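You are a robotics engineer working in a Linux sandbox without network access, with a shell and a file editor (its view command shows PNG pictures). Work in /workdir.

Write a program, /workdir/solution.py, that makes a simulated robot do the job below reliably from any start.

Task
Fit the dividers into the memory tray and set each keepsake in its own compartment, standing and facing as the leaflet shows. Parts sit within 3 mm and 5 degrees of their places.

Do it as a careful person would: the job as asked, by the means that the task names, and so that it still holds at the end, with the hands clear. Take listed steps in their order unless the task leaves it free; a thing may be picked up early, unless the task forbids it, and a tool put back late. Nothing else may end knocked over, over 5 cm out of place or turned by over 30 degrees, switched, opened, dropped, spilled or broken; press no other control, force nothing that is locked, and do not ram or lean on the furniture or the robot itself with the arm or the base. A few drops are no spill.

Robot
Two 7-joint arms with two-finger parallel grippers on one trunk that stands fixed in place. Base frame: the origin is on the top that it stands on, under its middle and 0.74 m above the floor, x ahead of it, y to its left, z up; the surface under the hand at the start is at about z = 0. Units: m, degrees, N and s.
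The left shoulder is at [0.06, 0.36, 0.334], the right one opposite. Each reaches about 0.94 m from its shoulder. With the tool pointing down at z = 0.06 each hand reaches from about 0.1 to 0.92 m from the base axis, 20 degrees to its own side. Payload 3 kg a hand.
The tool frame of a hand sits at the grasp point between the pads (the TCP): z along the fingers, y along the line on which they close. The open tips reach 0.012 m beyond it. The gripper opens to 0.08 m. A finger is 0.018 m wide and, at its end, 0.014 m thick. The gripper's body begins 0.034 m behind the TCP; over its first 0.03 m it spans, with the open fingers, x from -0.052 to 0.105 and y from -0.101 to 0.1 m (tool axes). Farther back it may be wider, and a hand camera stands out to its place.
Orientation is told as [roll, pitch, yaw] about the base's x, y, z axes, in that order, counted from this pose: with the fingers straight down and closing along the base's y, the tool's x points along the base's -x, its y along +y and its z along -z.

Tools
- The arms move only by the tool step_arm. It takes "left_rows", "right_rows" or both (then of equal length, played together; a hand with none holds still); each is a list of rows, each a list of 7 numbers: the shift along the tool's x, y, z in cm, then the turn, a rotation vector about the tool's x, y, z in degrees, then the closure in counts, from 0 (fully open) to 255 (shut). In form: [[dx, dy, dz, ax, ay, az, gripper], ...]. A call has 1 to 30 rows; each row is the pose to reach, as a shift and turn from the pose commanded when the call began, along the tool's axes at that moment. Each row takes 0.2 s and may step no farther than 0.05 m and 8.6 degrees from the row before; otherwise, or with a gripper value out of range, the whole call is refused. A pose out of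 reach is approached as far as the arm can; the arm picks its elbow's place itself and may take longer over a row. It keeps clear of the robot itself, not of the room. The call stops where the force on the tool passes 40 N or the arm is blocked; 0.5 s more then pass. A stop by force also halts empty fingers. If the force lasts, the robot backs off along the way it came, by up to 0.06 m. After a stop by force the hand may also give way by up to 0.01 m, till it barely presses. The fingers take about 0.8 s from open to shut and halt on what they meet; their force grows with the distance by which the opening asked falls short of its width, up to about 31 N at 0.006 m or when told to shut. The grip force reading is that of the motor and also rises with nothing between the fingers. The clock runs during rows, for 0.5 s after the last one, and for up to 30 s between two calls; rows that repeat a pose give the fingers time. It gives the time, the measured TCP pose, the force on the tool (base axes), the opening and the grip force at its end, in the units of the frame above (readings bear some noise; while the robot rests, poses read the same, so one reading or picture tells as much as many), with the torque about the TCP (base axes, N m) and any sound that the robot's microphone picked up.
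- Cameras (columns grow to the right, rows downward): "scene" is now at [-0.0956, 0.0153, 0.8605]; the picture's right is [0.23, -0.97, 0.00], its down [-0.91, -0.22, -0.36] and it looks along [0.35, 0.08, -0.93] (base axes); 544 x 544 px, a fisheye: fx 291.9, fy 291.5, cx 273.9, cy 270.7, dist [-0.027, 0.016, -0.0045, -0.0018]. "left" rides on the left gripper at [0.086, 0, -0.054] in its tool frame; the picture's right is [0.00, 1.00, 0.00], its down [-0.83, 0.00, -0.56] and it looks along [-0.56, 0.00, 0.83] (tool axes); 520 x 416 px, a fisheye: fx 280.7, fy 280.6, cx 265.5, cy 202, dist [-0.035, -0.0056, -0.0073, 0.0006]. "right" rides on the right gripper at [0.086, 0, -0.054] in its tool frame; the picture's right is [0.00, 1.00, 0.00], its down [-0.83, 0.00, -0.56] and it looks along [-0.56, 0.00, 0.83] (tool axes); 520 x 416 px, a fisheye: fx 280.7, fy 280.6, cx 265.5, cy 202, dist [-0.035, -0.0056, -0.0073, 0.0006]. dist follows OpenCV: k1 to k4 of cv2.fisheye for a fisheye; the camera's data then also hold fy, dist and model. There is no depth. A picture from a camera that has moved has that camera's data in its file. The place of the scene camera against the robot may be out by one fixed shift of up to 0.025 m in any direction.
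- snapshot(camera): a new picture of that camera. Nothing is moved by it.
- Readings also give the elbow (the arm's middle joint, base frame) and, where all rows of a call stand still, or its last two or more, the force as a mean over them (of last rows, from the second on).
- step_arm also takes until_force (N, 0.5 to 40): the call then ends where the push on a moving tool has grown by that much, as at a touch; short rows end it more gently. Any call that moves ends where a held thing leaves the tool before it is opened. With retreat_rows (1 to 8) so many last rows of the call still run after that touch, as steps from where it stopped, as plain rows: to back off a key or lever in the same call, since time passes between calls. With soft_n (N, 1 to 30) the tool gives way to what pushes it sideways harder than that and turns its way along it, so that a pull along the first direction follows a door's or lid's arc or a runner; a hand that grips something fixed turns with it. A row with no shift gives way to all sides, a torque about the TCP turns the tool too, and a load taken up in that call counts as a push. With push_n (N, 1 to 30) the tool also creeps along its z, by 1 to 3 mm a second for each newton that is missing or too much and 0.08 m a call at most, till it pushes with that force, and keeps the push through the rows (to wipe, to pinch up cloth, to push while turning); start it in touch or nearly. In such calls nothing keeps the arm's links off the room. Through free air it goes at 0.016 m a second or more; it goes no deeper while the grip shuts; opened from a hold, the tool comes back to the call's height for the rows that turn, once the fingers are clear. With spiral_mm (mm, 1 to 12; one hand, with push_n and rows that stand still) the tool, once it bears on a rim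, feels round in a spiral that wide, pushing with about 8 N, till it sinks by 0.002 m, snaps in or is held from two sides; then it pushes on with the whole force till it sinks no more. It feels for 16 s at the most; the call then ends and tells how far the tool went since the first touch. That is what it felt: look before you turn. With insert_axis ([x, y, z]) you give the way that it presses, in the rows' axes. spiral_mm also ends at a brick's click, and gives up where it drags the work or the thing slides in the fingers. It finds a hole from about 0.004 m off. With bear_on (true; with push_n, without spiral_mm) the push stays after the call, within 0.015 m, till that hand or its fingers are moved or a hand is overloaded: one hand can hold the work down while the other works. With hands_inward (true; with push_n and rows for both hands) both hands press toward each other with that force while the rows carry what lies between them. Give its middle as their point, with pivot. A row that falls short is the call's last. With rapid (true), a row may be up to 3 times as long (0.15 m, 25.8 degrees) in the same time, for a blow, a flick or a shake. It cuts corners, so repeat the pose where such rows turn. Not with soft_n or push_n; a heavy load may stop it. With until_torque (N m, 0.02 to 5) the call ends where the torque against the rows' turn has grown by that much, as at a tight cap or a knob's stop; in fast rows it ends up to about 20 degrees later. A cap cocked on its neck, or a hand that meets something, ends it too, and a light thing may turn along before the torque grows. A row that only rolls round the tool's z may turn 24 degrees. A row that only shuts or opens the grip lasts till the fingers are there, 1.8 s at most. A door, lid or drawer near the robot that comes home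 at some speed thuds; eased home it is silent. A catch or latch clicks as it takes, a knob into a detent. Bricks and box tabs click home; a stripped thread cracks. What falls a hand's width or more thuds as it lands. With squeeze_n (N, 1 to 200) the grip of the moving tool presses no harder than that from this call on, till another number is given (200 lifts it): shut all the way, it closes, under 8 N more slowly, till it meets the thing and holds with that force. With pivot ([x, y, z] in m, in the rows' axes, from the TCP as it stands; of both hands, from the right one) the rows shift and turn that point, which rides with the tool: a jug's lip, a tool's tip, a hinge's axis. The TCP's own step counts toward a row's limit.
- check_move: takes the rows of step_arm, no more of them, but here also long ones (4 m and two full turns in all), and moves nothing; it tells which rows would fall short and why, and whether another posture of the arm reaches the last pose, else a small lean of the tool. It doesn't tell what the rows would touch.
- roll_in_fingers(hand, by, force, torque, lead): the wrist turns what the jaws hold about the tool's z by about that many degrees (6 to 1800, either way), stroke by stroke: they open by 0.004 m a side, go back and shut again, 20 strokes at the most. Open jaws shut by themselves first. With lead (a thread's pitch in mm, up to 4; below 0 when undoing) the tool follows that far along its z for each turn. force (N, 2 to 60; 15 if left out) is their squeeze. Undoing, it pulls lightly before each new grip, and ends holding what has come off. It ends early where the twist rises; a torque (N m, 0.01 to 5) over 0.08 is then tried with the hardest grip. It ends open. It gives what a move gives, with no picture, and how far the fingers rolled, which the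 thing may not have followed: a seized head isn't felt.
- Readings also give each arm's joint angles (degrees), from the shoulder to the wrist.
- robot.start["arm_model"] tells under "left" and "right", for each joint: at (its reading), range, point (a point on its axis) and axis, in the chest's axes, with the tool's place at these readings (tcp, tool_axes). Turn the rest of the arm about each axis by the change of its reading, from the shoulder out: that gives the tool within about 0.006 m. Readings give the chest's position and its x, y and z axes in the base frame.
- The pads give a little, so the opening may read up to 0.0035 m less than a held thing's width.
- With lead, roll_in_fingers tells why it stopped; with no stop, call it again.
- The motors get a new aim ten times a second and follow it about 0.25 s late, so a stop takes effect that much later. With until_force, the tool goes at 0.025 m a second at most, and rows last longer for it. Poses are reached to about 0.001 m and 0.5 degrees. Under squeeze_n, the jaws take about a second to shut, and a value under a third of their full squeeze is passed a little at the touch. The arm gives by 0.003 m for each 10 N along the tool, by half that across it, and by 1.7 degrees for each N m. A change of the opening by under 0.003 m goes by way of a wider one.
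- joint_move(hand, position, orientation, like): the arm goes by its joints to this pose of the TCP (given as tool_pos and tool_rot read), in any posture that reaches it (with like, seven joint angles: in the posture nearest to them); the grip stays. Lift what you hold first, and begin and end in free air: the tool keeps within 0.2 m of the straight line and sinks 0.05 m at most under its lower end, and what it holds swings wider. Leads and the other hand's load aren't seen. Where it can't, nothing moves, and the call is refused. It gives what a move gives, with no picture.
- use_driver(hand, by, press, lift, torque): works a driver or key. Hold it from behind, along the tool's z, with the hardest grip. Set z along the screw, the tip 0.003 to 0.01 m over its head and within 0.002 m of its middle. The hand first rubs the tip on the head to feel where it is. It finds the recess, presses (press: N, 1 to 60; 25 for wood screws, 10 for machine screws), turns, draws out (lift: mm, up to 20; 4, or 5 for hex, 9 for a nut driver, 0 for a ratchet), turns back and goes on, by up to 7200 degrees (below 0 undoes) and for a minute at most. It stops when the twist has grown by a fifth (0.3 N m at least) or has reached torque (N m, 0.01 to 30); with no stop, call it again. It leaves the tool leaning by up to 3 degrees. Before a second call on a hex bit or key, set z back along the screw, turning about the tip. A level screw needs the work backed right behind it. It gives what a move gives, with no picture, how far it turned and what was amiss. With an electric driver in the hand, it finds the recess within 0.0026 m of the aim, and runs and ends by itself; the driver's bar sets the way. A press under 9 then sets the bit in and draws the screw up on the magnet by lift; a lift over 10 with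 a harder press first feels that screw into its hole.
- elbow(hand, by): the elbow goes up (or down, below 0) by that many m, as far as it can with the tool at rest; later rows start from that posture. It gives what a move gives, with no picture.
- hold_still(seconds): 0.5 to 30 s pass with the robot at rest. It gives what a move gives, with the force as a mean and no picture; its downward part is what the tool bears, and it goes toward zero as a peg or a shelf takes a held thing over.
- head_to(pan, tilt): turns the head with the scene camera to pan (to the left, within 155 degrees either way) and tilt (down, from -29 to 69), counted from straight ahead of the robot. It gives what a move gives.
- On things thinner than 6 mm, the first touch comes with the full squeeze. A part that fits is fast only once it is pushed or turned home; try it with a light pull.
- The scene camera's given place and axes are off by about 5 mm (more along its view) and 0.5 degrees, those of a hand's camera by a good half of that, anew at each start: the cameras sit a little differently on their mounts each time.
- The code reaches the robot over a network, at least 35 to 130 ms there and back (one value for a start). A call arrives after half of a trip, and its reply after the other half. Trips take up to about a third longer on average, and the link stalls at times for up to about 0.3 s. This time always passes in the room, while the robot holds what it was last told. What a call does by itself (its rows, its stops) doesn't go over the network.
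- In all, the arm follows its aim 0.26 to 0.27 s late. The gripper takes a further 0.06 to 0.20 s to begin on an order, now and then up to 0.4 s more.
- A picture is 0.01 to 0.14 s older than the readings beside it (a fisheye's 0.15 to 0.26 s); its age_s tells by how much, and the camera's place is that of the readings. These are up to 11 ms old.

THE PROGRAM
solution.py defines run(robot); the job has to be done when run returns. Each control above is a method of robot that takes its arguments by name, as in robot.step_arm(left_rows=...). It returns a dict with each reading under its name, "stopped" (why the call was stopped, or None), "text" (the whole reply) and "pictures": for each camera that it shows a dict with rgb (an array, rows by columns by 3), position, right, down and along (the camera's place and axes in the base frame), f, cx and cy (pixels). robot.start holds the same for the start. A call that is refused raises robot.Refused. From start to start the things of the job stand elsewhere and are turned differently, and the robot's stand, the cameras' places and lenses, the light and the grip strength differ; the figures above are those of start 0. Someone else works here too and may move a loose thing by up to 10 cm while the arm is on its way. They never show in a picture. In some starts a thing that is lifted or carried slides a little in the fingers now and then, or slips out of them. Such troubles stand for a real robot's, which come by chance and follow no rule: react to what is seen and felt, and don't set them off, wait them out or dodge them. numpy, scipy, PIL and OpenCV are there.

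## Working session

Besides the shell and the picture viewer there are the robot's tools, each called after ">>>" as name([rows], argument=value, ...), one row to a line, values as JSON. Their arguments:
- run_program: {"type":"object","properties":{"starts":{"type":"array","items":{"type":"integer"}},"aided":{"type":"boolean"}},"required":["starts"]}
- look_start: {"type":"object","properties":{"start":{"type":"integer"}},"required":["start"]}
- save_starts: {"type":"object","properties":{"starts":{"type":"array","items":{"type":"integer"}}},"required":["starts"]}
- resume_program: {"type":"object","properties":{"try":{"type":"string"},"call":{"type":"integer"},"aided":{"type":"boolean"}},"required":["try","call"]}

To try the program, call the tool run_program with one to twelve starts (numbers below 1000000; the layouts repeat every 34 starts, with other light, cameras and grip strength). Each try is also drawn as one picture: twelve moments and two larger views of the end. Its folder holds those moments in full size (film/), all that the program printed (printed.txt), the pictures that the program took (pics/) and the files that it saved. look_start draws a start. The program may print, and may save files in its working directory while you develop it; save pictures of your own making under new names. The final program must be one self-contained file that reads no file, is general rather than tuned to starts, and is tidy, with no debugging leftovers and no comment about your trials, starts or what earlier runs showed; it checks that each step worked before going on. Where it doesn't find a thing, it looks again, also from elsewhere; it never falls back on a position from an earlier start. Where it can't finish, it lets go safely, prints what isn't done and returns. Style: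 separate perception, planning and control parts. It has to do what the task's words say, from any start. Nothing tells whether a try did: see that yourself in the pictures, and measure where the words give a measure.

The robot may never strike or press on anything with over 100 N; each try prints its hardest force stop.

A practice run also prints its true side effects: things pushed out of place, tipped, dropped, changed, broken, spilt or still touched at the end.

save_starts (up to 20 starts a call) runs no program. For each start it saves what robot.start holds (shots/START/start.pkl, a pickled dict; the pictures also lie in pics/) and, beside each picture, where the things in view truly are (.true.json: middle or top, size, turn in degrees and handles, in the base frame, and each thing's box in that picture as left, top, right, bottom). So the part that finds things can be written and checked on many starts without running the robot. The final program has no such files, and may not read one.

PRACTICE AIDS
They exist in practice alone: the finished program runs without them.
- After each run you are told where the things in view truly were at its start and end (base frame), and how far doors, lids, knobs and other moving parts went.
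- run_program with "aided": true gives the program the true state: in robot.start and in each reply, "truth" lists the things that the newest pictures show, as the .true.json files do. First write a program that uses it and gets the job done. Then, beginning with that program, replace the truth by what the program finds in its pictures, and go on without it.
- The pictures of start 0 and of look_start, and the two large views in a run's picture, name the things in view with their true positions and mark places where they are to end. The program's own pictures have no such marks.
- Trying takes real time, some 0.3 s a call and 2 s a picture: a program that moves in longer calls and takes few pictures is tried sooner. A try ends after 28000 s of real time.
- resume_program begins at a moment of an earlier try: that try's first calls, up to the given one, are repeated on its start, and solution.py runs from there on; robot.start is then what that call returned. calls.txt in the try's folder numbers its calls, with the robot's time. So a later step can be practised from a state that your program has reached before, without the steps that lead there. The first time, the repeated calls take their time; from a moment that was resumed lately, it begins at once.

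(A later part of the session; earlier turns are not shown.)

>>> run_program(starts=[400,401,402,403,404,405,406,407,408,409,410,411])

```text
start 400: the program ran to its end; ended at 1028 s after 742 calls; force stops 0; side effects: none; picture: runs/038_start400/film.png
truly, at the start (base frame, m): memory tray middle [0.336, 0.01, 0.017], turned -90.0 degrees; long divider middle [0.36, 0.328, 0.018], turned -92.0 degrees; long divider middle [0.402, 0.327, 0.018], turned -92.0 degrees; short divider middle [0.234, 0.332, 0.018], turned -92.0 degrees; short divider middle [0.276, 0.331, 0.018], turned -92.0 degrees; short divider middle [0.318, 0.33, 0.018], turned -92.0 degrees; beach photo block middle [0.371, -0.423, 0.009], turned 95.0 degrees; yellow star middle [0.149, -0.025, 0.008], turned 85.0 degrees; toy lighthouse middle [0.312, -0.166, 0.023], turned 144.0 degrees; toy boat middle [0.554, -0.246, 0.015], turned 133.0 degrees; brass compass middle [0.285, -0.329, 0.008], turned -21.0 degrees; heart keepsake middle [0.48, -0.236, 0.008], turned -50.0 degrees; toy beach hut middle [0.483, -0.035, 0.017], turned 39.0 degrees; sand bottle middle [0.43, -0.176, 0.021], turned 57.0 degrees; sunset photo block middle [0.192, -0.314, 0.009], turned -32.0 degrees; toy pail middle [0.387, -0.341, 0.014], turned -38.0 degrees
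truly, at the end (base frame, m): memory tray middle [0.335, 0.008, 0.017], turned -90.0 degrees; long divider middle [0.304, 0.008, 0.022], turned -90.0 degrees; long divider middle [0.366, 0.008, 0.022], turned -90.0 degrees; short divider middle [0.335, 0.07, 0.022], turned 0.0 degrees; short divider middle [0.335, 0.008, 0.022], turned 0.0 degrees; short divider middle [0.335, -0.054, 0.022], turned 0.0 degrees; beach photo block middle [0.398, 0.101, 0.018], turned -90.0 degrees; yellow star middle [0.395, -0.025, 0.018], turned 127.0 degrees; toy lighthouse middle [0.397, -0.086, 0.033], turned -171.0 degrees; toy boat middle [0.336, 0.1, 0.025], turned -90.0 degrees; brass compass middle [0.335, 0.039, 0.018], turned 0.0 degrees; heart keepsake middle [0.334, -0.023, 0.018], turned -90.0 degrees; toy beach hut middle [0.334, -0.086, 0.026], turned 90.0 degrees; sand bottle middle [0.273, 0.101, 0.03], turned 123.0 degrees; sunset photo block middle [0.273, 0.039, 0.018], turned -90.0 degrees; toy pail middle [0.272, -0.023, 0.023], turned -37.0 degrees
short divider: the arm can't reach there
sunset photo: it lies otherwise than was thought
All parts are in their places.

start 401: the program ran to its end; ended at 957 s after 706 calls; force stops 0; side effects: none; picture: runs/038_start401/film.png
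truly, at the start (base frame, m): memory tray middle [0.368, -0.098, 0.017], turned 91.0 degrees; long divider middle [0.29, 0.184, 0.018], turned -68.0 degrees; long divider middle [0.329, 0.199, 0.018], turned -68.0 degrees; short divider middle [0.173, 0.138, 0.018], turned -68.0 degrees; short divider middle [0.212, 0.153, 0.018], turned -68.0 degrees; short divider middle [0.251, 0.169, 0.018], turned -68.0 degrees; beach photo block middle [0.474, -0.323, 0.009], turned 75.0 degrees; yellow star middle [0.007, -0.163, 0.008], turned 162.0 degrees; toy lighthouse middle [0.528, -0.124, 0.023], turned -95.0 degrees; toy boat middle [0.299, -0.419, 0.015], turned 86.0 degrees; brass compass middle [0.409, -0.552, 0.008], turned 100.0 degrees; heart keepsake middle [0.377, -0.297, 0.008], turned 169.0 degrees; toy beach hut middle [0.223, -0.28, 0.017], turned -57.0 degrees; sand bottle middle [0.189, -0.471, 0.021], turned 20.0 degrees; sunset photo block middle [0.173, -0.008, 0.009], turned 128.0 degrees; toy pail middle [0.23, -0.354, 0.014], turned 149.0 degrees
truly, at the end (base frame, m): memory tray middle [0.368, -0.099, 0.017], turned 91.0 degrees; long divider middle [0.399, -0.098, 0.022], turned -89.0 degrees; long divider middle [0.336, -0.099, 0.022], turned -89.0 degrees; short divider middle [0.369, -0.161, 0.022], turned -179.0 degrees; short divider middle [0.368, -0.099, 0.022], turned 1.0 degrees; short divider middle [0.367, -0.037, 0.022], turned 1.0 degrees; beach photo block middle [0.307, -0.194, 0.018], turned 91.0 degrees; yellow star middle [0.304, -0.07, 0.018], turned 163.0 degrees; toy lighthouse middle [0.305, -0.008, 0.033], turned -118.0 degrees; toy boat middle [0.37, -0.191, 0.025], turned 92.0 degrees; brass compass middle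 [0.368, -0.13, 0.018], turned -180.0 degrees; heart keepsake middle [0.368, -0.068, 0.018], turned 92.0 degrees; toy beach hut middle [0.367, -0.006, 0.026], turned -89.0 degrees; sand bottle middle [0.432, -0.192, 0.03], turned 122.0 degrees; sunset photo block middle [0.429, -0.13, 0.018], turned 91.0 degrees; toy pail middle [0.43, -0.066, 0.023], turned 175.0 degrees
sunset photo: it lies otherwise than was thought
All parts are in their places.

start 402: the program ran to its end; ended at 950 s after 688 calls; force stops 0; side effects: none; picture: runs/038_start402/film.png
truly, at the start (base frame, m): memory tray middle [0.336, 0.11, 0.017], turned -90.0 degrees; long divider middle [0.41, 0.432, 0.018], turned -67.0 degrees; long divider middle [0.449, 0.448, 0.018], turned -67.0 degrees; short divider middle [0.294, 0.383, 0.018], turned -67.0 degrees; short divider middle [0.333, 0.399, 0.018], turned -67.0 degrees; short divider middle [0.372, 0.415, 0.018], turned -67.0 degrees; beach photo block middle [0.463, -0.186, 0.009], turned -58.0 degrees; yellow star middle [0.308, -0.181, 0.008], turned -53.0 degrees; toy lighthouse middle [0.386, -0.244, 0.023], turned 65.0 degrees; toy boat middle [0.101, -0.238, 0.015], turned 120.0 degrees; brass compass middle [0.174, 0.178, 0.008], turned -67.0 degrees; heart keepsake middle [0.314, -0.285, 0.008], turned 165.0 degrees; toy beach hut middle [0.491, 0.014, 0.017], turned 16.0 degrees; sand bottle middle [0.494, 0.202, 0.021], turned -167.0 degrees; sunset photo block middle [0.419, -0.093, 0.009], turned 83.0 degrees; toy pail middle [0.208, -0.183, 0.014], turned 148.0 degrees
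truly, at the end (base frame, m): memory tray middle [0.336, 0.111, 0.017], turned -90.0 degrees; long divider middle [0.367, 0.111, 0.022], turned -90.0 degrees; long divider middle [0.306, 0.111, 0.022], turned -90.0 degrees; short divider middle [0.336, 0.173, 0.022], turned 0.0 degrees; short divider middle [0.337, 0.111, 0.022], turned 0.0 degrees; short divider middle [0.337, 0.049, 0.022], turned 1.0 degrees; beach photo block middle [0.398, 0.205, 0.018], turned -90.0 degrees; yellow star middle [0.4, 0.081, 0.018], turned -89.0 degrees; toy lighthouse middle [0.4, 0.018, 0.033], turned 87.0 degrees; toy boat middle [0.336, 0.204, 0.025], turned 91.0 degrees; brass compass middle [0.336, 0.142, 0.018], turned -89.0 degrees; heart keepsake middle [0.337, 0.08, 0.018], turned -90.0 degrees; toy beach hut middle [0.336, 0.019, 0.026], turned 90.0 degrees; sand bottle middle [0.274, 0.204, 0.03], turned -166.0 degrees; sunset photo block middle [0.274, 0.142, 0.018], turned -90.0 degrees; toy pail middle [0.275, 0.079, 0.023], turned 168.0 degrees
All parts are in their places.

start 403: the program ran to its end; ended at 1145 s after 835 calls; force stops 0; side effects: none; picture: runs/038_start403/film.png
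truly, at the start (base frame, m): memory tray middle [0.329, 0.223, 0.017], turned -90.0 degrees; long divider middle [0.405, 0.518, 0.018], turned -105.0 degrees; long divider middle [0.445, 0.507, 0.018], turned -105.0 degrees; short divider middle [0.283, 0.549, 0.018], turned -105.0 degrees; short divider middle [0.323, 0.539, 0.018], turned -105.0 degrees; short divider middle [0.364, 0.528, 0.018], turned -105.0 degrees; beach photo block middle [0.313, -0.227, 0.009], turned 73.0 degrees; yellow star middle [0.586, -0.024, 0.008], turned 6.0 degrees; toy lighthouse middle [0.475, 0.096, 0.023], turned 152.0 degrees; toy boat middle [0.502, -0.205, 0.015], turned -85.0 degrees; brass compass middle [0.296, -0.008, 0.008], turned -127.0 degrees; heart keepsake middle [0.109, -0.124, 0.008], turned -178.0 degrees; toy beach hut middle [0.495, -0.001, 0.017], turned 46.0 degrees; sand bottle middle [0.108, -0.056, 0.021], turned -86.0 degrees; sunset photo block middle [0.226, 0.024, 0.009], turned 110.0 degrees; toy pail middle [0.412, 0.015, 0.014], turned -9.0 degrees
truly, at the end (base frame, m): memory tray middle [0.327, 0.223, 0.017], turned -89.0 degrees; long divider middle [0.297, 0.222, 0.022], turned -89.0 degrees; long divider middle [0.358, 0.223, 0.022], turned -90.0 degrees; short divider middle [0.327, 0.284, 0.022], turned -179.0 degrees; short divider middle [0.328, 0.222, 0.022], turned -179.0 degrees; short divider middle [0.328, 0.16, 0.022], turned -179.0 degrees; beach photo block middle [0.389, 0.316, 0.018], turned -89.0 degrees; yellow star middle [0.387, 0.192, 0.018], turned 54.0 degrees; toy lighthouse middle [0.39, 0.13, 0.033], turned 153.0 degrees; toy boat middle [0.327, 0.317, 0.025], turned -90.0 degrees; brass compass middle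 [0.327, 0.254, 0.018], turned -89.0 degrees; heart keepsake middle [0.328, 0.19, 0.018], turned -89.0 degrees; toy beach hut middle [0.328, 0.131, 0.026], turned 90.0 degrees; sand bottle middle [0.265, 0.315, 0.03], turned -109.0 degrees; sunset photo block middle [0.265, 0.253, 0.018], turned -90.0 degrees; toy pail middle [0.266, 0.191, 0.023], turned 54.0 degrees
beach hut: it isn't where it was
All parts are in their places.

start 404: the program ran to its end; ended at 1298 s after 873 calls; force stops 1, the hardest at 40 N; side effects: none; picture: runs/038_start404/film.png
truly, at the start (base frame, m): memory tray middle [0.35, 0.097, 0.017], turned -97.0 degrees; long divider middle [0.414, 0.388, 0.018], turned -90.0 degrees; long divider middle [0.456, 0.388, 0.018], turned -90.0 degrees; short divider middle [0.288, 0.387, 0.018], turned -90.0 degrees; short divider middle [0.33, 0.388, 0.018], turned -90.0 degrees; short divider middle [0.372, 0.388, 0.018], turned -90.0 degrees; beach photo block middle [0.156, -0.008, 0.009], turned 153.0 degrees; yellow star middle [0.438, -0.174, 0.008], turned 153.0 degrees; toy lighthouse middle [0.311, -0.221, 0.023], turned 101.0 degrees; toy boat middle [0.19, -0.226, 0.015], turned 42.0 degrees; brass compass middle [0.243, -0.121, 0.008], turned 128.0 degrees; heart keepsake middle [0.275, -0.327, 0.008], turned -38.0 degrees; toy beach hut middle [0.146, 0.142, 0.017], turned -86.0 degrees; sand bottle middle [0.478, -0.107, 0.021], turned -84.0 degrees; sunset photo block middle [0.125, -0.125, 0.009], turned -105.0 degrees; toy pail middle [0.538, -0.272, 0.014], turned -32.0 degrees
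truly, at the end (base frame, m): memory tray middle [0.344, 0.098, 0.017], turned -96.0 degrees; long divider middle [0.313, 0.101, 0.022], turned -96.0 degrees; long divider middle [0.375, 0.095, 0.022], turned -96.0 degrees; short divider middle [0.351, 0.16, 0.022], turned -6.0 degrees; short divider middle [0.337, 0.037, 0.022], turned -6.0 degrees; short divider middle [0.344, 0.098, 0.022], turned -6.0 degrees; beach photo block middle [0.415, 0.183, 0.018], turned -97.0 degrees; yellow star middle [0.401, 0.061, 0.018], turned 120.0 degrees; toy lighthouse middle [0.396, -0.003, 0.033], turned 139.0 degrees; toy boat middle [0.354, 0.192, 0.025], turned 84.0 degrees; brass compass middle [0.347, 0.129, 0.018], turned 174.0 degrees; heart keepsake middle [0.34, 0.068, 0.018], turned -95.0 degrees; toy beach hut middle [0.333, 0.006, 0.026], turned -96.0 degrees; sand bottle middle [0.293, 0.197, 0.03], turned -24.0 degrees; sunset photo block middle [0.284, 0.137, 0.018], turned -97.0 degrees; toy pail middle [0.279, 0.075, 0.023], turned 50.0 degrees
short divider: it slipped out of the fingers
short divider: no hand can get at it
short divider: the fingers didn't get round it
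short divider: it doesn't come to rest on the rim
short divider: it doesn't come to rest on the rim
sunset photo: it lies otherwise than was thought
All parts are in their places.

start 405: the program ran to its end; ended at 916 s after 654 calls; force stops 0; side effects: none; picture: runs/038_start405/film.png
truly, at the start (base frame, m): memory tray middle [0.351, -0.033, 0.017], turned -82.0 degrees; long divider middle [0.341, 0.303, 0.018], turned -75.0 degrees; long divider middle [0.381, 0.314, 0.018], turned -75.0 degrees; short divider middle [0.219, 0.272, 0.018], turned -75.0 degrees; short divider middle [0.259, 0.282, 0.018], turned -75.0 degrees; short divider middle [0.3, 0.293, 0.018], turned -75.0 degrees; beach photo block middle [0.407, -0.227, 0.009], turned 100.0 degrees; yellow star middle [0.251, -0.387, 0.008], turned 150.0 degrees; toy lighthouse middle [0.537, -0.286, 0.023], turned -99.0 degrees; toy boat middle [0.329, -0.462, 0.015], turned -100.0 degrees; brass compass middle [0.22, -0.226, 0.008], turned -135.0 degrees; heart keepsake middle [0.154, -0.014, 0.008], turned 69.0 degrees; toy beach hut middle [0.469, -0.272, 0.017], turned 64.0 degrees; sand bottle middle [0.504, -0.133, 0.021], turned 96.0 degrees; sunset photo block middle [0.319, -0.276, 0.009], turned 104.0 degrees; toy pail middle [0.138, -0.204, 0.014], turned -44.0 degrees
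truly, at the end (base frame, m): memory tray middle [0.349, -0.033, 0.017], turned -82.0 degrees; long divider middle [0.319, -0.037, 0.022], turned -82.0 degrees; long divider middle [0.38, -0.029, 0.022], turned -83.0 degrees; short divider middle [0.342, 0.028, 0.022], turned 8.0 degrees; short divider middle [0.35, -0.033, 0.022], turned 8.0 degrees; short divider middle [0.358, -0.094, 0.022], turned 8.0 degrees; beach photo block middle [0.398, 0.068, 0.018], turned -83.0 degrees; yellow star middle [0.407, -0.048, 0.018], turned -163.0 degrees; toy lighthouse middle [0.424, -0.117, 0.033], turned -25.0 degrees; toy boat middle [0.337, 0.059, 0.025], turned -83.0 degrees; brass compass middle [0.344, -0.001, 0.018], turned -173.0 degrees; heart keepsake middle [0.355, -0.063, 0.018], turned -81.0 degrees; toy beach hut middle [0.361, -0.126, 0.026], turned 95.0 degrees; sand bottle middle [0.275, 0.051, 0.03], turned 149.0 degrees; sunset photo block middle [0.284, -0.009, 0.018], turned -83.0 degrees; toy pail middle [0.293, -0.072, 0.023], turned -37.0 degrees
star: no hand can get at it
pail: it isn't where it was
star: no hand can get at it
Not done: star

start 406: the program ran to its end; ended at 1137 s after 779 calls; force stops 0; side effects: none; picture: runs/038_start406/film.png
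truly, at the start (base frame, m): memory tray middle [0.288, -0.193, 0.017], turned -92.0 degrees; long divider middle [0.282, 0.116, 0.018], turned -87.0 degrees; long divider middle [0.324, 0.118, 0.018], turned -87.0 degrees; short divider middle [0.156, 0.111, 0.018], turned -87.0 degrees; short divider middle [0.198, 0.112, 0.018], turned -87.0 degrees; short divider middle [0.24, 0.114, 0.018], turned -87.0 degrees; beach photo block middle [0.287, -0.514, 0.009], turned -45.0 degrees; yellow star middle [0.111, -0.169, 0.008], turned -159.0 degrees; toy lighthouse middle [0.483, -0.26, 0.023], turned 122.0 degrees; toy boat middle [0.251, -0.418, 0.015], turned -91.0 degrees; brass compass middle [0.236, -0.624, 0.008], turned 176.0 degrees; heart keepsake middle [0.372, -0.534, 0.008], turned 5.0 degrees; toy beach hut middle [0.51, -0.374, 0.017], turned -24.0 degrees; sand bottle middle [0.398, -0.378, 0.021], turned 111.0 degrees; sunset photo block middle [0.375, -0.605, 0.009], turned 30.0 degrees; toy pail middle [0.481, -0.452, 0.014], turned -71.0 degrees
truly, at the end (base frame, m): memory tray middle [0.287, -0.19, 0.017], turned -92.0 degrees; long divider middle [0.255, -0.189, 0.022], turned -92.0 degrees; long divider middle [0.318, -0.19, 0.022], turned -91.0 degrees; short divider middle [0.288, -0.127, 0.022], turned -2.0 degrees; short divider middle [0.287, -0.189, 0.022], turned -2.0 degrees; short divider middle [0.285, -0.251, 0.022], turned -2.0 degrees; beach photo block middle [0.351, -0.099, 0.018], turned -91.0 degrees; yellow star middle [0.349, -0.223, 0.018], turned -164.0 degrees; toy lighthouse middle [0.346, -0.284, 0.033], turned 120.0 degrees; toy boat middle [0.29, -0.096, 0.025], turned 89.0 degrees; brass compass middle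 [0.287, -0.159, 0.018], turned -92.0 degrees; heart keepsake middle [0.285, -0.221, 0.018], turned -91.0 degrees; toy beach hut middle [0.284, -0.282, 0.026], turned -91.0 degrees; sand bottle middle [0.227, -0.096, 0.03], turned -60.0 degrees; sunset photo block middle [0.224, -0.157, 0.018], turned -89.0 degrees; toy pail middle [0.224, -0.217, 0.023], turned -78.0 degrees
All parts are in their places.

start 407: the program ran to its end; ended at 1149 s after 856 calls; force stops 0; side effects: none; picture: runs/038_start407/film.png
truly, at the start (base frame, m): memory tray middle [0.359, 0.064, 0.017], turned 96.0 degrees; long divider middle [0.369, 0.36, 0.018], turned -95.0 degrees; long divider middle [0.411, 0.356, 0.018], turned -95.0 degrees; short divider middle [0.244, 0.372, 0.018], turned -95.0 degrees; short divider middle [0.286, 0.368, 0.018], turned -95.0 degrees; short divider middle [0.327, 0.364, 0.018], turned -95.0 degrees; beach photo block middle [0.365, -0.181, 0.009], turned -118.0 degrees; yellow star middle [0.486, -0.181, 0.008], turned 106.0 degrees; toy lighthouse middle [0.492, -0.113, 0.023], turned 100.0 degrees; toy boat middle [0.53, -0.291, 0.015], turned 111.0 degrees; brass compass middle [0.257, -0.141, 0.008], turned -107.0 degrees; heart keepsake middle [0.393, -0.288, 0.008], turned -172.0 degrees; toy beach hut middle [0.147, -0.089, 0.017], turned -108.0 degrees; sand bottle middle [0.515, -0.035, 0.021], turned -138.0 degrees; sunset photo block middle [0.249, -0.356, 0.009], turned 122.0 degrees; toy pail middle [0.324, -0.271, 0.014], turned -132.0 degrees
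truly, at the end (base frame, m): memory tray middle [0.359, 0.064, 0.017], turned 96.0 degrees; long divider middle [0.39, 0.067, 0.022], turned -84.0 degrees; long divider middle [0.328, 0.06, 0.022], turned -84.0 degrees; short divider middle [0.365, 0.002, 0.022], turned -174.0 degrees; short divider middle [0.359, 0.064, 0.022], turned 6.0 degrees; short divider middle [0.353, 0.125, 0.022], turned 6.0 degrees; beach photo block middle [0.306, -0.036, 0.018], turned 96.0 degrees; yellow star middle [0.293, 0.087, 0.018], turned 167.0 degrees; toy lighthouse middle [0.287, 0.15, 0.033], turned -144.0 degrees; toy boat middle [0.369, -0.028, 0.025], turned 95.0 degrees; brass compass middle [0.363, 0.032, 0.018], turned -85.0 degrees; heart keepsake middle [0.356, 0.094, 0.018], turned 97.0 degrees; toy beach hut middle [0.35, 0.157, 0.026], turned -84.0 degrees; sand bottle middle [0.43, -0.023, 0.03], turned -157.0 degrees; sunset photo block middle [0.423, 0.04, 0.018], turned 96.0 degrees; toy pail middle [0.417, 0.1, 0.023], turned -50.0 degrees
compass: it slipped out of the fingers
pail: it slipped out of the fingers
All parts are in their places.

start 408: the program ran to its end; ended at 1025 s after 750 calls; force stops 0; side effects: none; picture: runs/038_start408/film.png
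truly, at the start (base frame, m): memory tray middle [0.322, 0.126, 0.017], turned -90.0 degrees; long divider middle [0.416, 0.465, 0.018], turned -61.0 degrees; long divider middle [0.452, 0.486, 0.018], turned -61.0 degrees; short divider middle [0.306, 0.404, 0.018], turned -61.0 degrees; short divider middle [0.342, 0.424, 0.018], turned -61.0 degrees; short divider middle [0.379, 0.445, 0.018], turned -61.0 degrees; beach photo block middle [0.51, -0.022, 0.009], turned 33.0 degrees; yellow star middle [0.535, -0.155, 0.008], turned -66.0 degrees; toy lighthouse middle [0.491, 0.121, 0.023], turned 137.0 degrees; toy boat middle [0.279, -0.289, 0.015], turned 113.0 degrees; brass compass middle [0.329, -0.093, 0.008], turned -16.0 degrees; toy beach hut middle [0.285, -0.197, 0.017], turned -138.0 degrees; sand bottle middle [0.102, 0.152, 0.021], turned -15.0 degrees; sunset photo block middle [0.045, -0.185, 0.009], turned -150.0 degrees; toy pail middle [0.156, 0.018, 0.014], turned -79.0 degrees; tray leaflet middle [0.675, 0.107, 0.133], turned -94.0 degrees
truly, at the end (base frame, m): memory tray middle [0.323, 0.127, 0.017], turned -90.0 degrees; long divider middle [0.354, 0.127, 0.022], turned -90.0 degrees; long divider middle [0.292, 0.127, 0.022], turned -90.0 degrees; short divider middle [0.323, 0.188, 0.022], turned 0.0 degrees; short divider middle [0.323, 0.127, 0.022], turned 0.0 degrees; short divider middle [0.324, 0.064, 0.022], turned -180.0 degrees; beach photo block middle [0.385, 0.22, 0.018], turned -90.0 degrees; yellow star middle [0.385, 0.098, 0.018], turned -18.0 degrees; toy lighthouse middle [0.385, 0.033, 0.033], turned 137.0 degrees; toy boat middle [0.324, 0.219, 0.025], turned -90.0 degrees; brass compass middle [0.323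, 0.158, 0.018], turned 0.0 degrees; heart keepsake middle [0.323, 0.095, 0.018], turned -90.0 degrees; toy beach hut middle [0.323, 0.034, 0.026], turned -89.0 degrees; sand bottle middle [0.261, 0.219, 0.03], turned -15.0 degrees; sunset photo block middle [0.261, 0.158, 0.018], turned -90.0 degrees; toy pail middle [0.262, 0.095, 0.023], turned -125.0 degrees
long divider: the left arm didn't get where it was sent
sunset photo: it lies otherwise than was thought
All parts are in their places.

start 409: the program ran to its end; ended at 977 s after 724 calls; force stops 0; side effects: none; picture: runs/038_start409/film.png
truly, at the start (base frame, m): memory tray middle [0.352, 0.242, 0.017], turned -1.0 degrees; long divider middle [0.391, 0.498, 0.018], turned -89.0 degrees; long divider middle [0.433, 0.498, 0.018], turned -89.0 degrees; short divider middle [0.265, 0.496, 0.018], turned -89.0 degrees; short divider middle [0.307, 0.496, 0.018], turned -89.0 degrees; short divider middle [0.349, 0.497, 0.018], turned -89.0 degrees; beach photo block middle [0.103, -0.019, 0.009], turned 172.0 degrees; yellow star middle [0.346, -0.141, 0.008], turned 49.0 degrees; toy lighthouse middle [0.303, -0.058, 0.023], turned -73.0 degrees; toy boat middle [0.384, -0.061, 0.015], turned 41.0 degrees; brass compass middle [0.364, 0.041, 0.008], turned -20.0 degrees; heart keepsake middle [0.284, 0.076, 0.008], turned 44.0 degrees; toy beach hut middle [0.512, -0.014, 0.017], turned -100.0 degrees; sand bottle middle [0.185, 0.157, 0.021], turned -170.0 degrees; sunset photo block middle [0.177, 0.015, 0.009], turned -152.0 degrees; toy pail middle [0.059, -0.177, 0.014], turned -82.0 degrees
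truly, at the end (base frame, m): memory tray middle [0.352, 0.242, 0.017], turned -1.0 degrees; long divider middle [0.351, 0.211, 0.022], turned 179.0 degrees; long divider middle [0.352, 0.273, 0.022], turned 179.0 degrees; short divider middle [0.29, 0.244, 0.022], turned -91.0 degrees; short divider middle [0.352, 0.242, 0.022], turned -91.0 degrees; short divider middle [0.413, 0.241, 0.022], turned -91.0 degrees; beach photo block middle [0.259, 0.305, 0.018], turned -2.0 degrees; yellow star middle [0.381, 0.303, 0.018], turned 71.0 degrees; toy lighthouse middle [0.446, 0.301, 0.033], turned -53.0 degrees; toy boat middle [0.258, 0.243, 0.025], turned -1.0 degrees; brass compass middle [0.32, 0.243, 0.018], turned -2.0 degrees; heart keepsake middle [0.384, 0.241, 0.018], turned -1.0 degrees; toy beach hut middle [0.444, 0.241, 0.026], turned -1.0 degrees; sand bottle middle [0.258, 0.183, 0.03], turned 144.0 degrees; sunset photo block middle [0.318, 0.181, 0.018], turned -1.0 degrees; toy pail middle [0.381, 0.178, 0.023], turned -16.0 degrees
compass: it lies otherwise than was thought
sunset photo: it lies otherwise than was thought
All parts are in their places.

start 410: the program ran to its end; ended at 917 s after 709 calls; force stops 0; side effects: none; picture: runs/038_start410/film.png
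truly, at the start (base frame, m): memory tray middle [0.325, 0.185, 0.017], turned -93.0 degrees; long divider middle [0.437, 0.487, 0.018], turned -97.0 degrees; long divider middle [0.479, 0.482, 0.018], turned -97.0 degrees; short divider middle [0.312, 0.502, 0.018], turned -97.0 degrees; short divider middle [0.354, 0.497, 0.018], turned -97.0 degrees; short divider middle [0.395, 0.492, 0.018], turned -97.0 degrees; beach photo block middle [0.507, -0.09, 0.009], turned 149.0 degrees; yellow star middle [0.142, -0.209, 0.008], turned -168.0 degrees; toy lighthouse middle [0.42, -0.047, 0.023], turned 170.0 degrees; toy boat middle [0.141, 0.014, 0.015], turned 62.0 degrees; brass compass middle [0.488, 0.12, 0.008], turned 20.0 degrees; heart keepsake middle [0.391, -0.177, 0.008], turned -170.0 degrees; toy beach hut middle [0.284, 0.009, 0.017], turned -70.0 degrees; sand bottle middle [0.494, 0.057, 0.021], turned 14.0 degrees; sunset photo block middle [0.245, -0.073, 0.009], turned -136.0 degrees; toy pail middle [0.315, -0.061, 0.014], turned 23.0 degrees
truly, at the end (base frame, m): memory tray middle [0.322, 0.185, 0.017], turned -93.0 degrees; long divider middle [0.292, 0.186, 0.022], turned 87.0 degrees; long divider middle [0.354, 0.184, 0.022], turned 87.0 degrees; short divider middle [0.326, 0.247, 0.022], turned 177.0 degrees; short divider middle [0.322, 0.185, 0.022], turned 177.0 degrees; short divider middle [0.32, 0.123, 0.022], turned 177.0 degrees; beach photo block middle [0.389, 0.275, 0.018], turned -93.0 degrees; yellow star middle [0.383, 0.15, 0.018], turned -165.0 degrees; toy lighthouse middle [0.381, 0.089, 0.033], turned -172.0 degrees; toy boat middle [0.326, 0.277, 0.025], turned 90.0 degrees; brass compass middle [0.325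, 0.217, 0.018], turned 87.0 degrees; heart keepsake middle [0.32, 0.154, 0.018], turned -92.0 degrees; toy beach hut middle [0.317, 0.092, 0.026], turned -92.0 degrees; sand bottle middle [0.263, 0.282, 0.03], turned 101.0 degrees; sunset photo block middle [0.261, 0.219, 0.018], turned -93.0 degrees; toy pail middle [0.259, 0.155, 0.023], turned 66.0 degrees
sunset photo: it lies otherwise than was thought
All parts are in their places.

start 411: the program ran to its end; ended at 938 s after 696 calls; force stops 0; side effects: none; picture: runs/038_start411/film.png
truly, at the start (base frame, m): memory tray middle [0.4, 0.052, 0.017], turned -101.0 degrees; long divider middle [0.366, 0.4, 0.018], turned -80.0 degrees; long divider middle [0.407, 0.407, 0.018], turned -80.0 degrees; short divider middle [0.242, 0.377, 0.018], turned -80.0 degrees; short divider middle [0.283, 0.385, 0.018], turned -80.0 degrees; short divider middle [0.324, 0.392, 0.018], turned -80.0 degrees; beach photo block middle [0.267, -0.387, 0.009], turned 110.0 degrees; yellow star middle [0.331, -0.314, 0.008], turned -6.0 degrees; toy lighthouse middle [0.178, -0.067, 0.023], turned 151.0 degrees; toy boat middle [0.379, -0.41, 0.015], turned -161.0 degrees; brass compass middle [0.226, -0.217, 0.008], turned 131.0 degrees; heart keepsake middle [0.204, -0.131, 0.008], turned 131.0 degrees; toy beach hut middle [0.076, -0.195, 0.017], turned -100.0 degrees; sand bottle middle [0.086, -0.065, 0.021], turned 112.0 degrees; sunset photo block middle [0.436, -0.235, 0.009], turned -42.0 degrees; toy pail middle [0.342, -0.176, 0.014], turned 82.0 degrees
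truly, at the end (base frame, m): memory tray middle [0.4, 0.054, 0.017], turned -101.0 degrees; long divider middle [0.369, 0.06, 0.022], turned -101.0 degrees; long divider middle [0.43, 0.048, 0.022], turned -101.0 degrees; short divider middle [0.412, 0.114, 0.022], turned 169.0 degrees; short divider middle [0.4, 0.054, 0.022], turned -11.0 degrees; short divider middle [0.388, -0.007, 0.022], turned -11.0 degrees; beach photo block middle [0.479, 0.133, 0.018], turned -102.0 degrees; yellow star middle [0.452, 0.013, 0.018], turned 43.0 degrees; toy lighthouse middle [0.442, -0.049, 0.033], turned 140.0 degrees; toy boat middle [0.418, 0.144, 0.025], turned -101.0 degrees; brass compass middle [0.406, 0.085, 0.018], turned 169.0 degrees; heart keepsake middle [0.394, 0.023, 0.018], turned -101.0 degrees; toy beach hut middle [0.382, -0.036, 0.026], turned -102.0 degrees; sand bottle middle [0.358, 0.156, 0.03], turned -170.0 degrees; sunset photo block middle [0.345, 0.096, 0.018], turned -102.0 degrees; toy pail middle [0.332, 0.036, 0.023], turned 93.0 degrees
short divider: the arm can't reach there
compass: it lies otherwise than was thought
sunset photo: it lies otherwise than was thought
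All parts are in their places.
```

```bash
cd /workdir; ls; cat /tmp/l0.txt /tmp/l1.txt | tail -40; wc -l src/*.py solution.py; pgrep -af python | head
```

```text
__pycache__
build.sh
dev
pics
runs
shots
solution.py
src
start0
truth_all.py
027_107_0468 OK beach hut [ 261.2 -159.4 17.4] 135 tilt 0 c4.7 v1.00 e0.94 s-1.1 4    WAS  262.8 -161. 11.4] -45 tilt 102 c4.4 v1.00 e0.81 4
030_171_0309 -- beach photo [188.6 171.9 24.6] -25 tilt 0 c-2.0 v0.79 e0.00 s9.5 4    WAS 157.6 158.5 58.9] 84 tilt 57 c-0.6 v0.50 e0.14 4
030_171_0371 -- beach photo [108.4 267.4 43.6] -124 tilt 0 c-2.3 v0.36 e0.11 s-35.4 4    WAS 146.5 229.1 54.3] -138 tilt 82 c-1.5 v0.81 e0.13 4
030_177_0577 OK beach hut [ 424.3 -109.9 17.4] -125 tilt 0 c4.7 v1.00 e0.83 s-1.1 4    WAS  424.3 -109.8 9.4] -126 tilt 178 c4.7 v1.00 e0.81 4
done
027_107_0451 OK beach hut [ 261.2 -159.4 17.4] -44 tilt 0 c4.7 v1.00 e0.90 s-1.1 4    WAS  261.5 -159.7 7.5] -45 tilt 178 c4.7 v1.00 e0.81 4
030_171_0458 -- beach photo [188.6 171.3 24.6] -14 tilt 0 c-1.8 v0.83 e0.05 s7.4 4    WAS 156.6 202.4 73.6] -113 tilt 75 c-1.9 v0.92 e0.11 4
030_171_0485 -- beach photo [-71.4 72.5 19.6] 127 tilt 0 c0.0 v0.00 e0.06 s-11.4 4    WAS -34.6 96.5 9.1] -45 tilt 53 c0.5 v0.28 e0.10 4
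done
   198 src/a_base.py
   212 src/b_kit.py
   133 src/b_robot.py
   768 src/c_perception.py
   515 src/d_planning.py
   280 src/e_control.py
   636 src/f_task.py
  2701 solution.py
  5443 total
```

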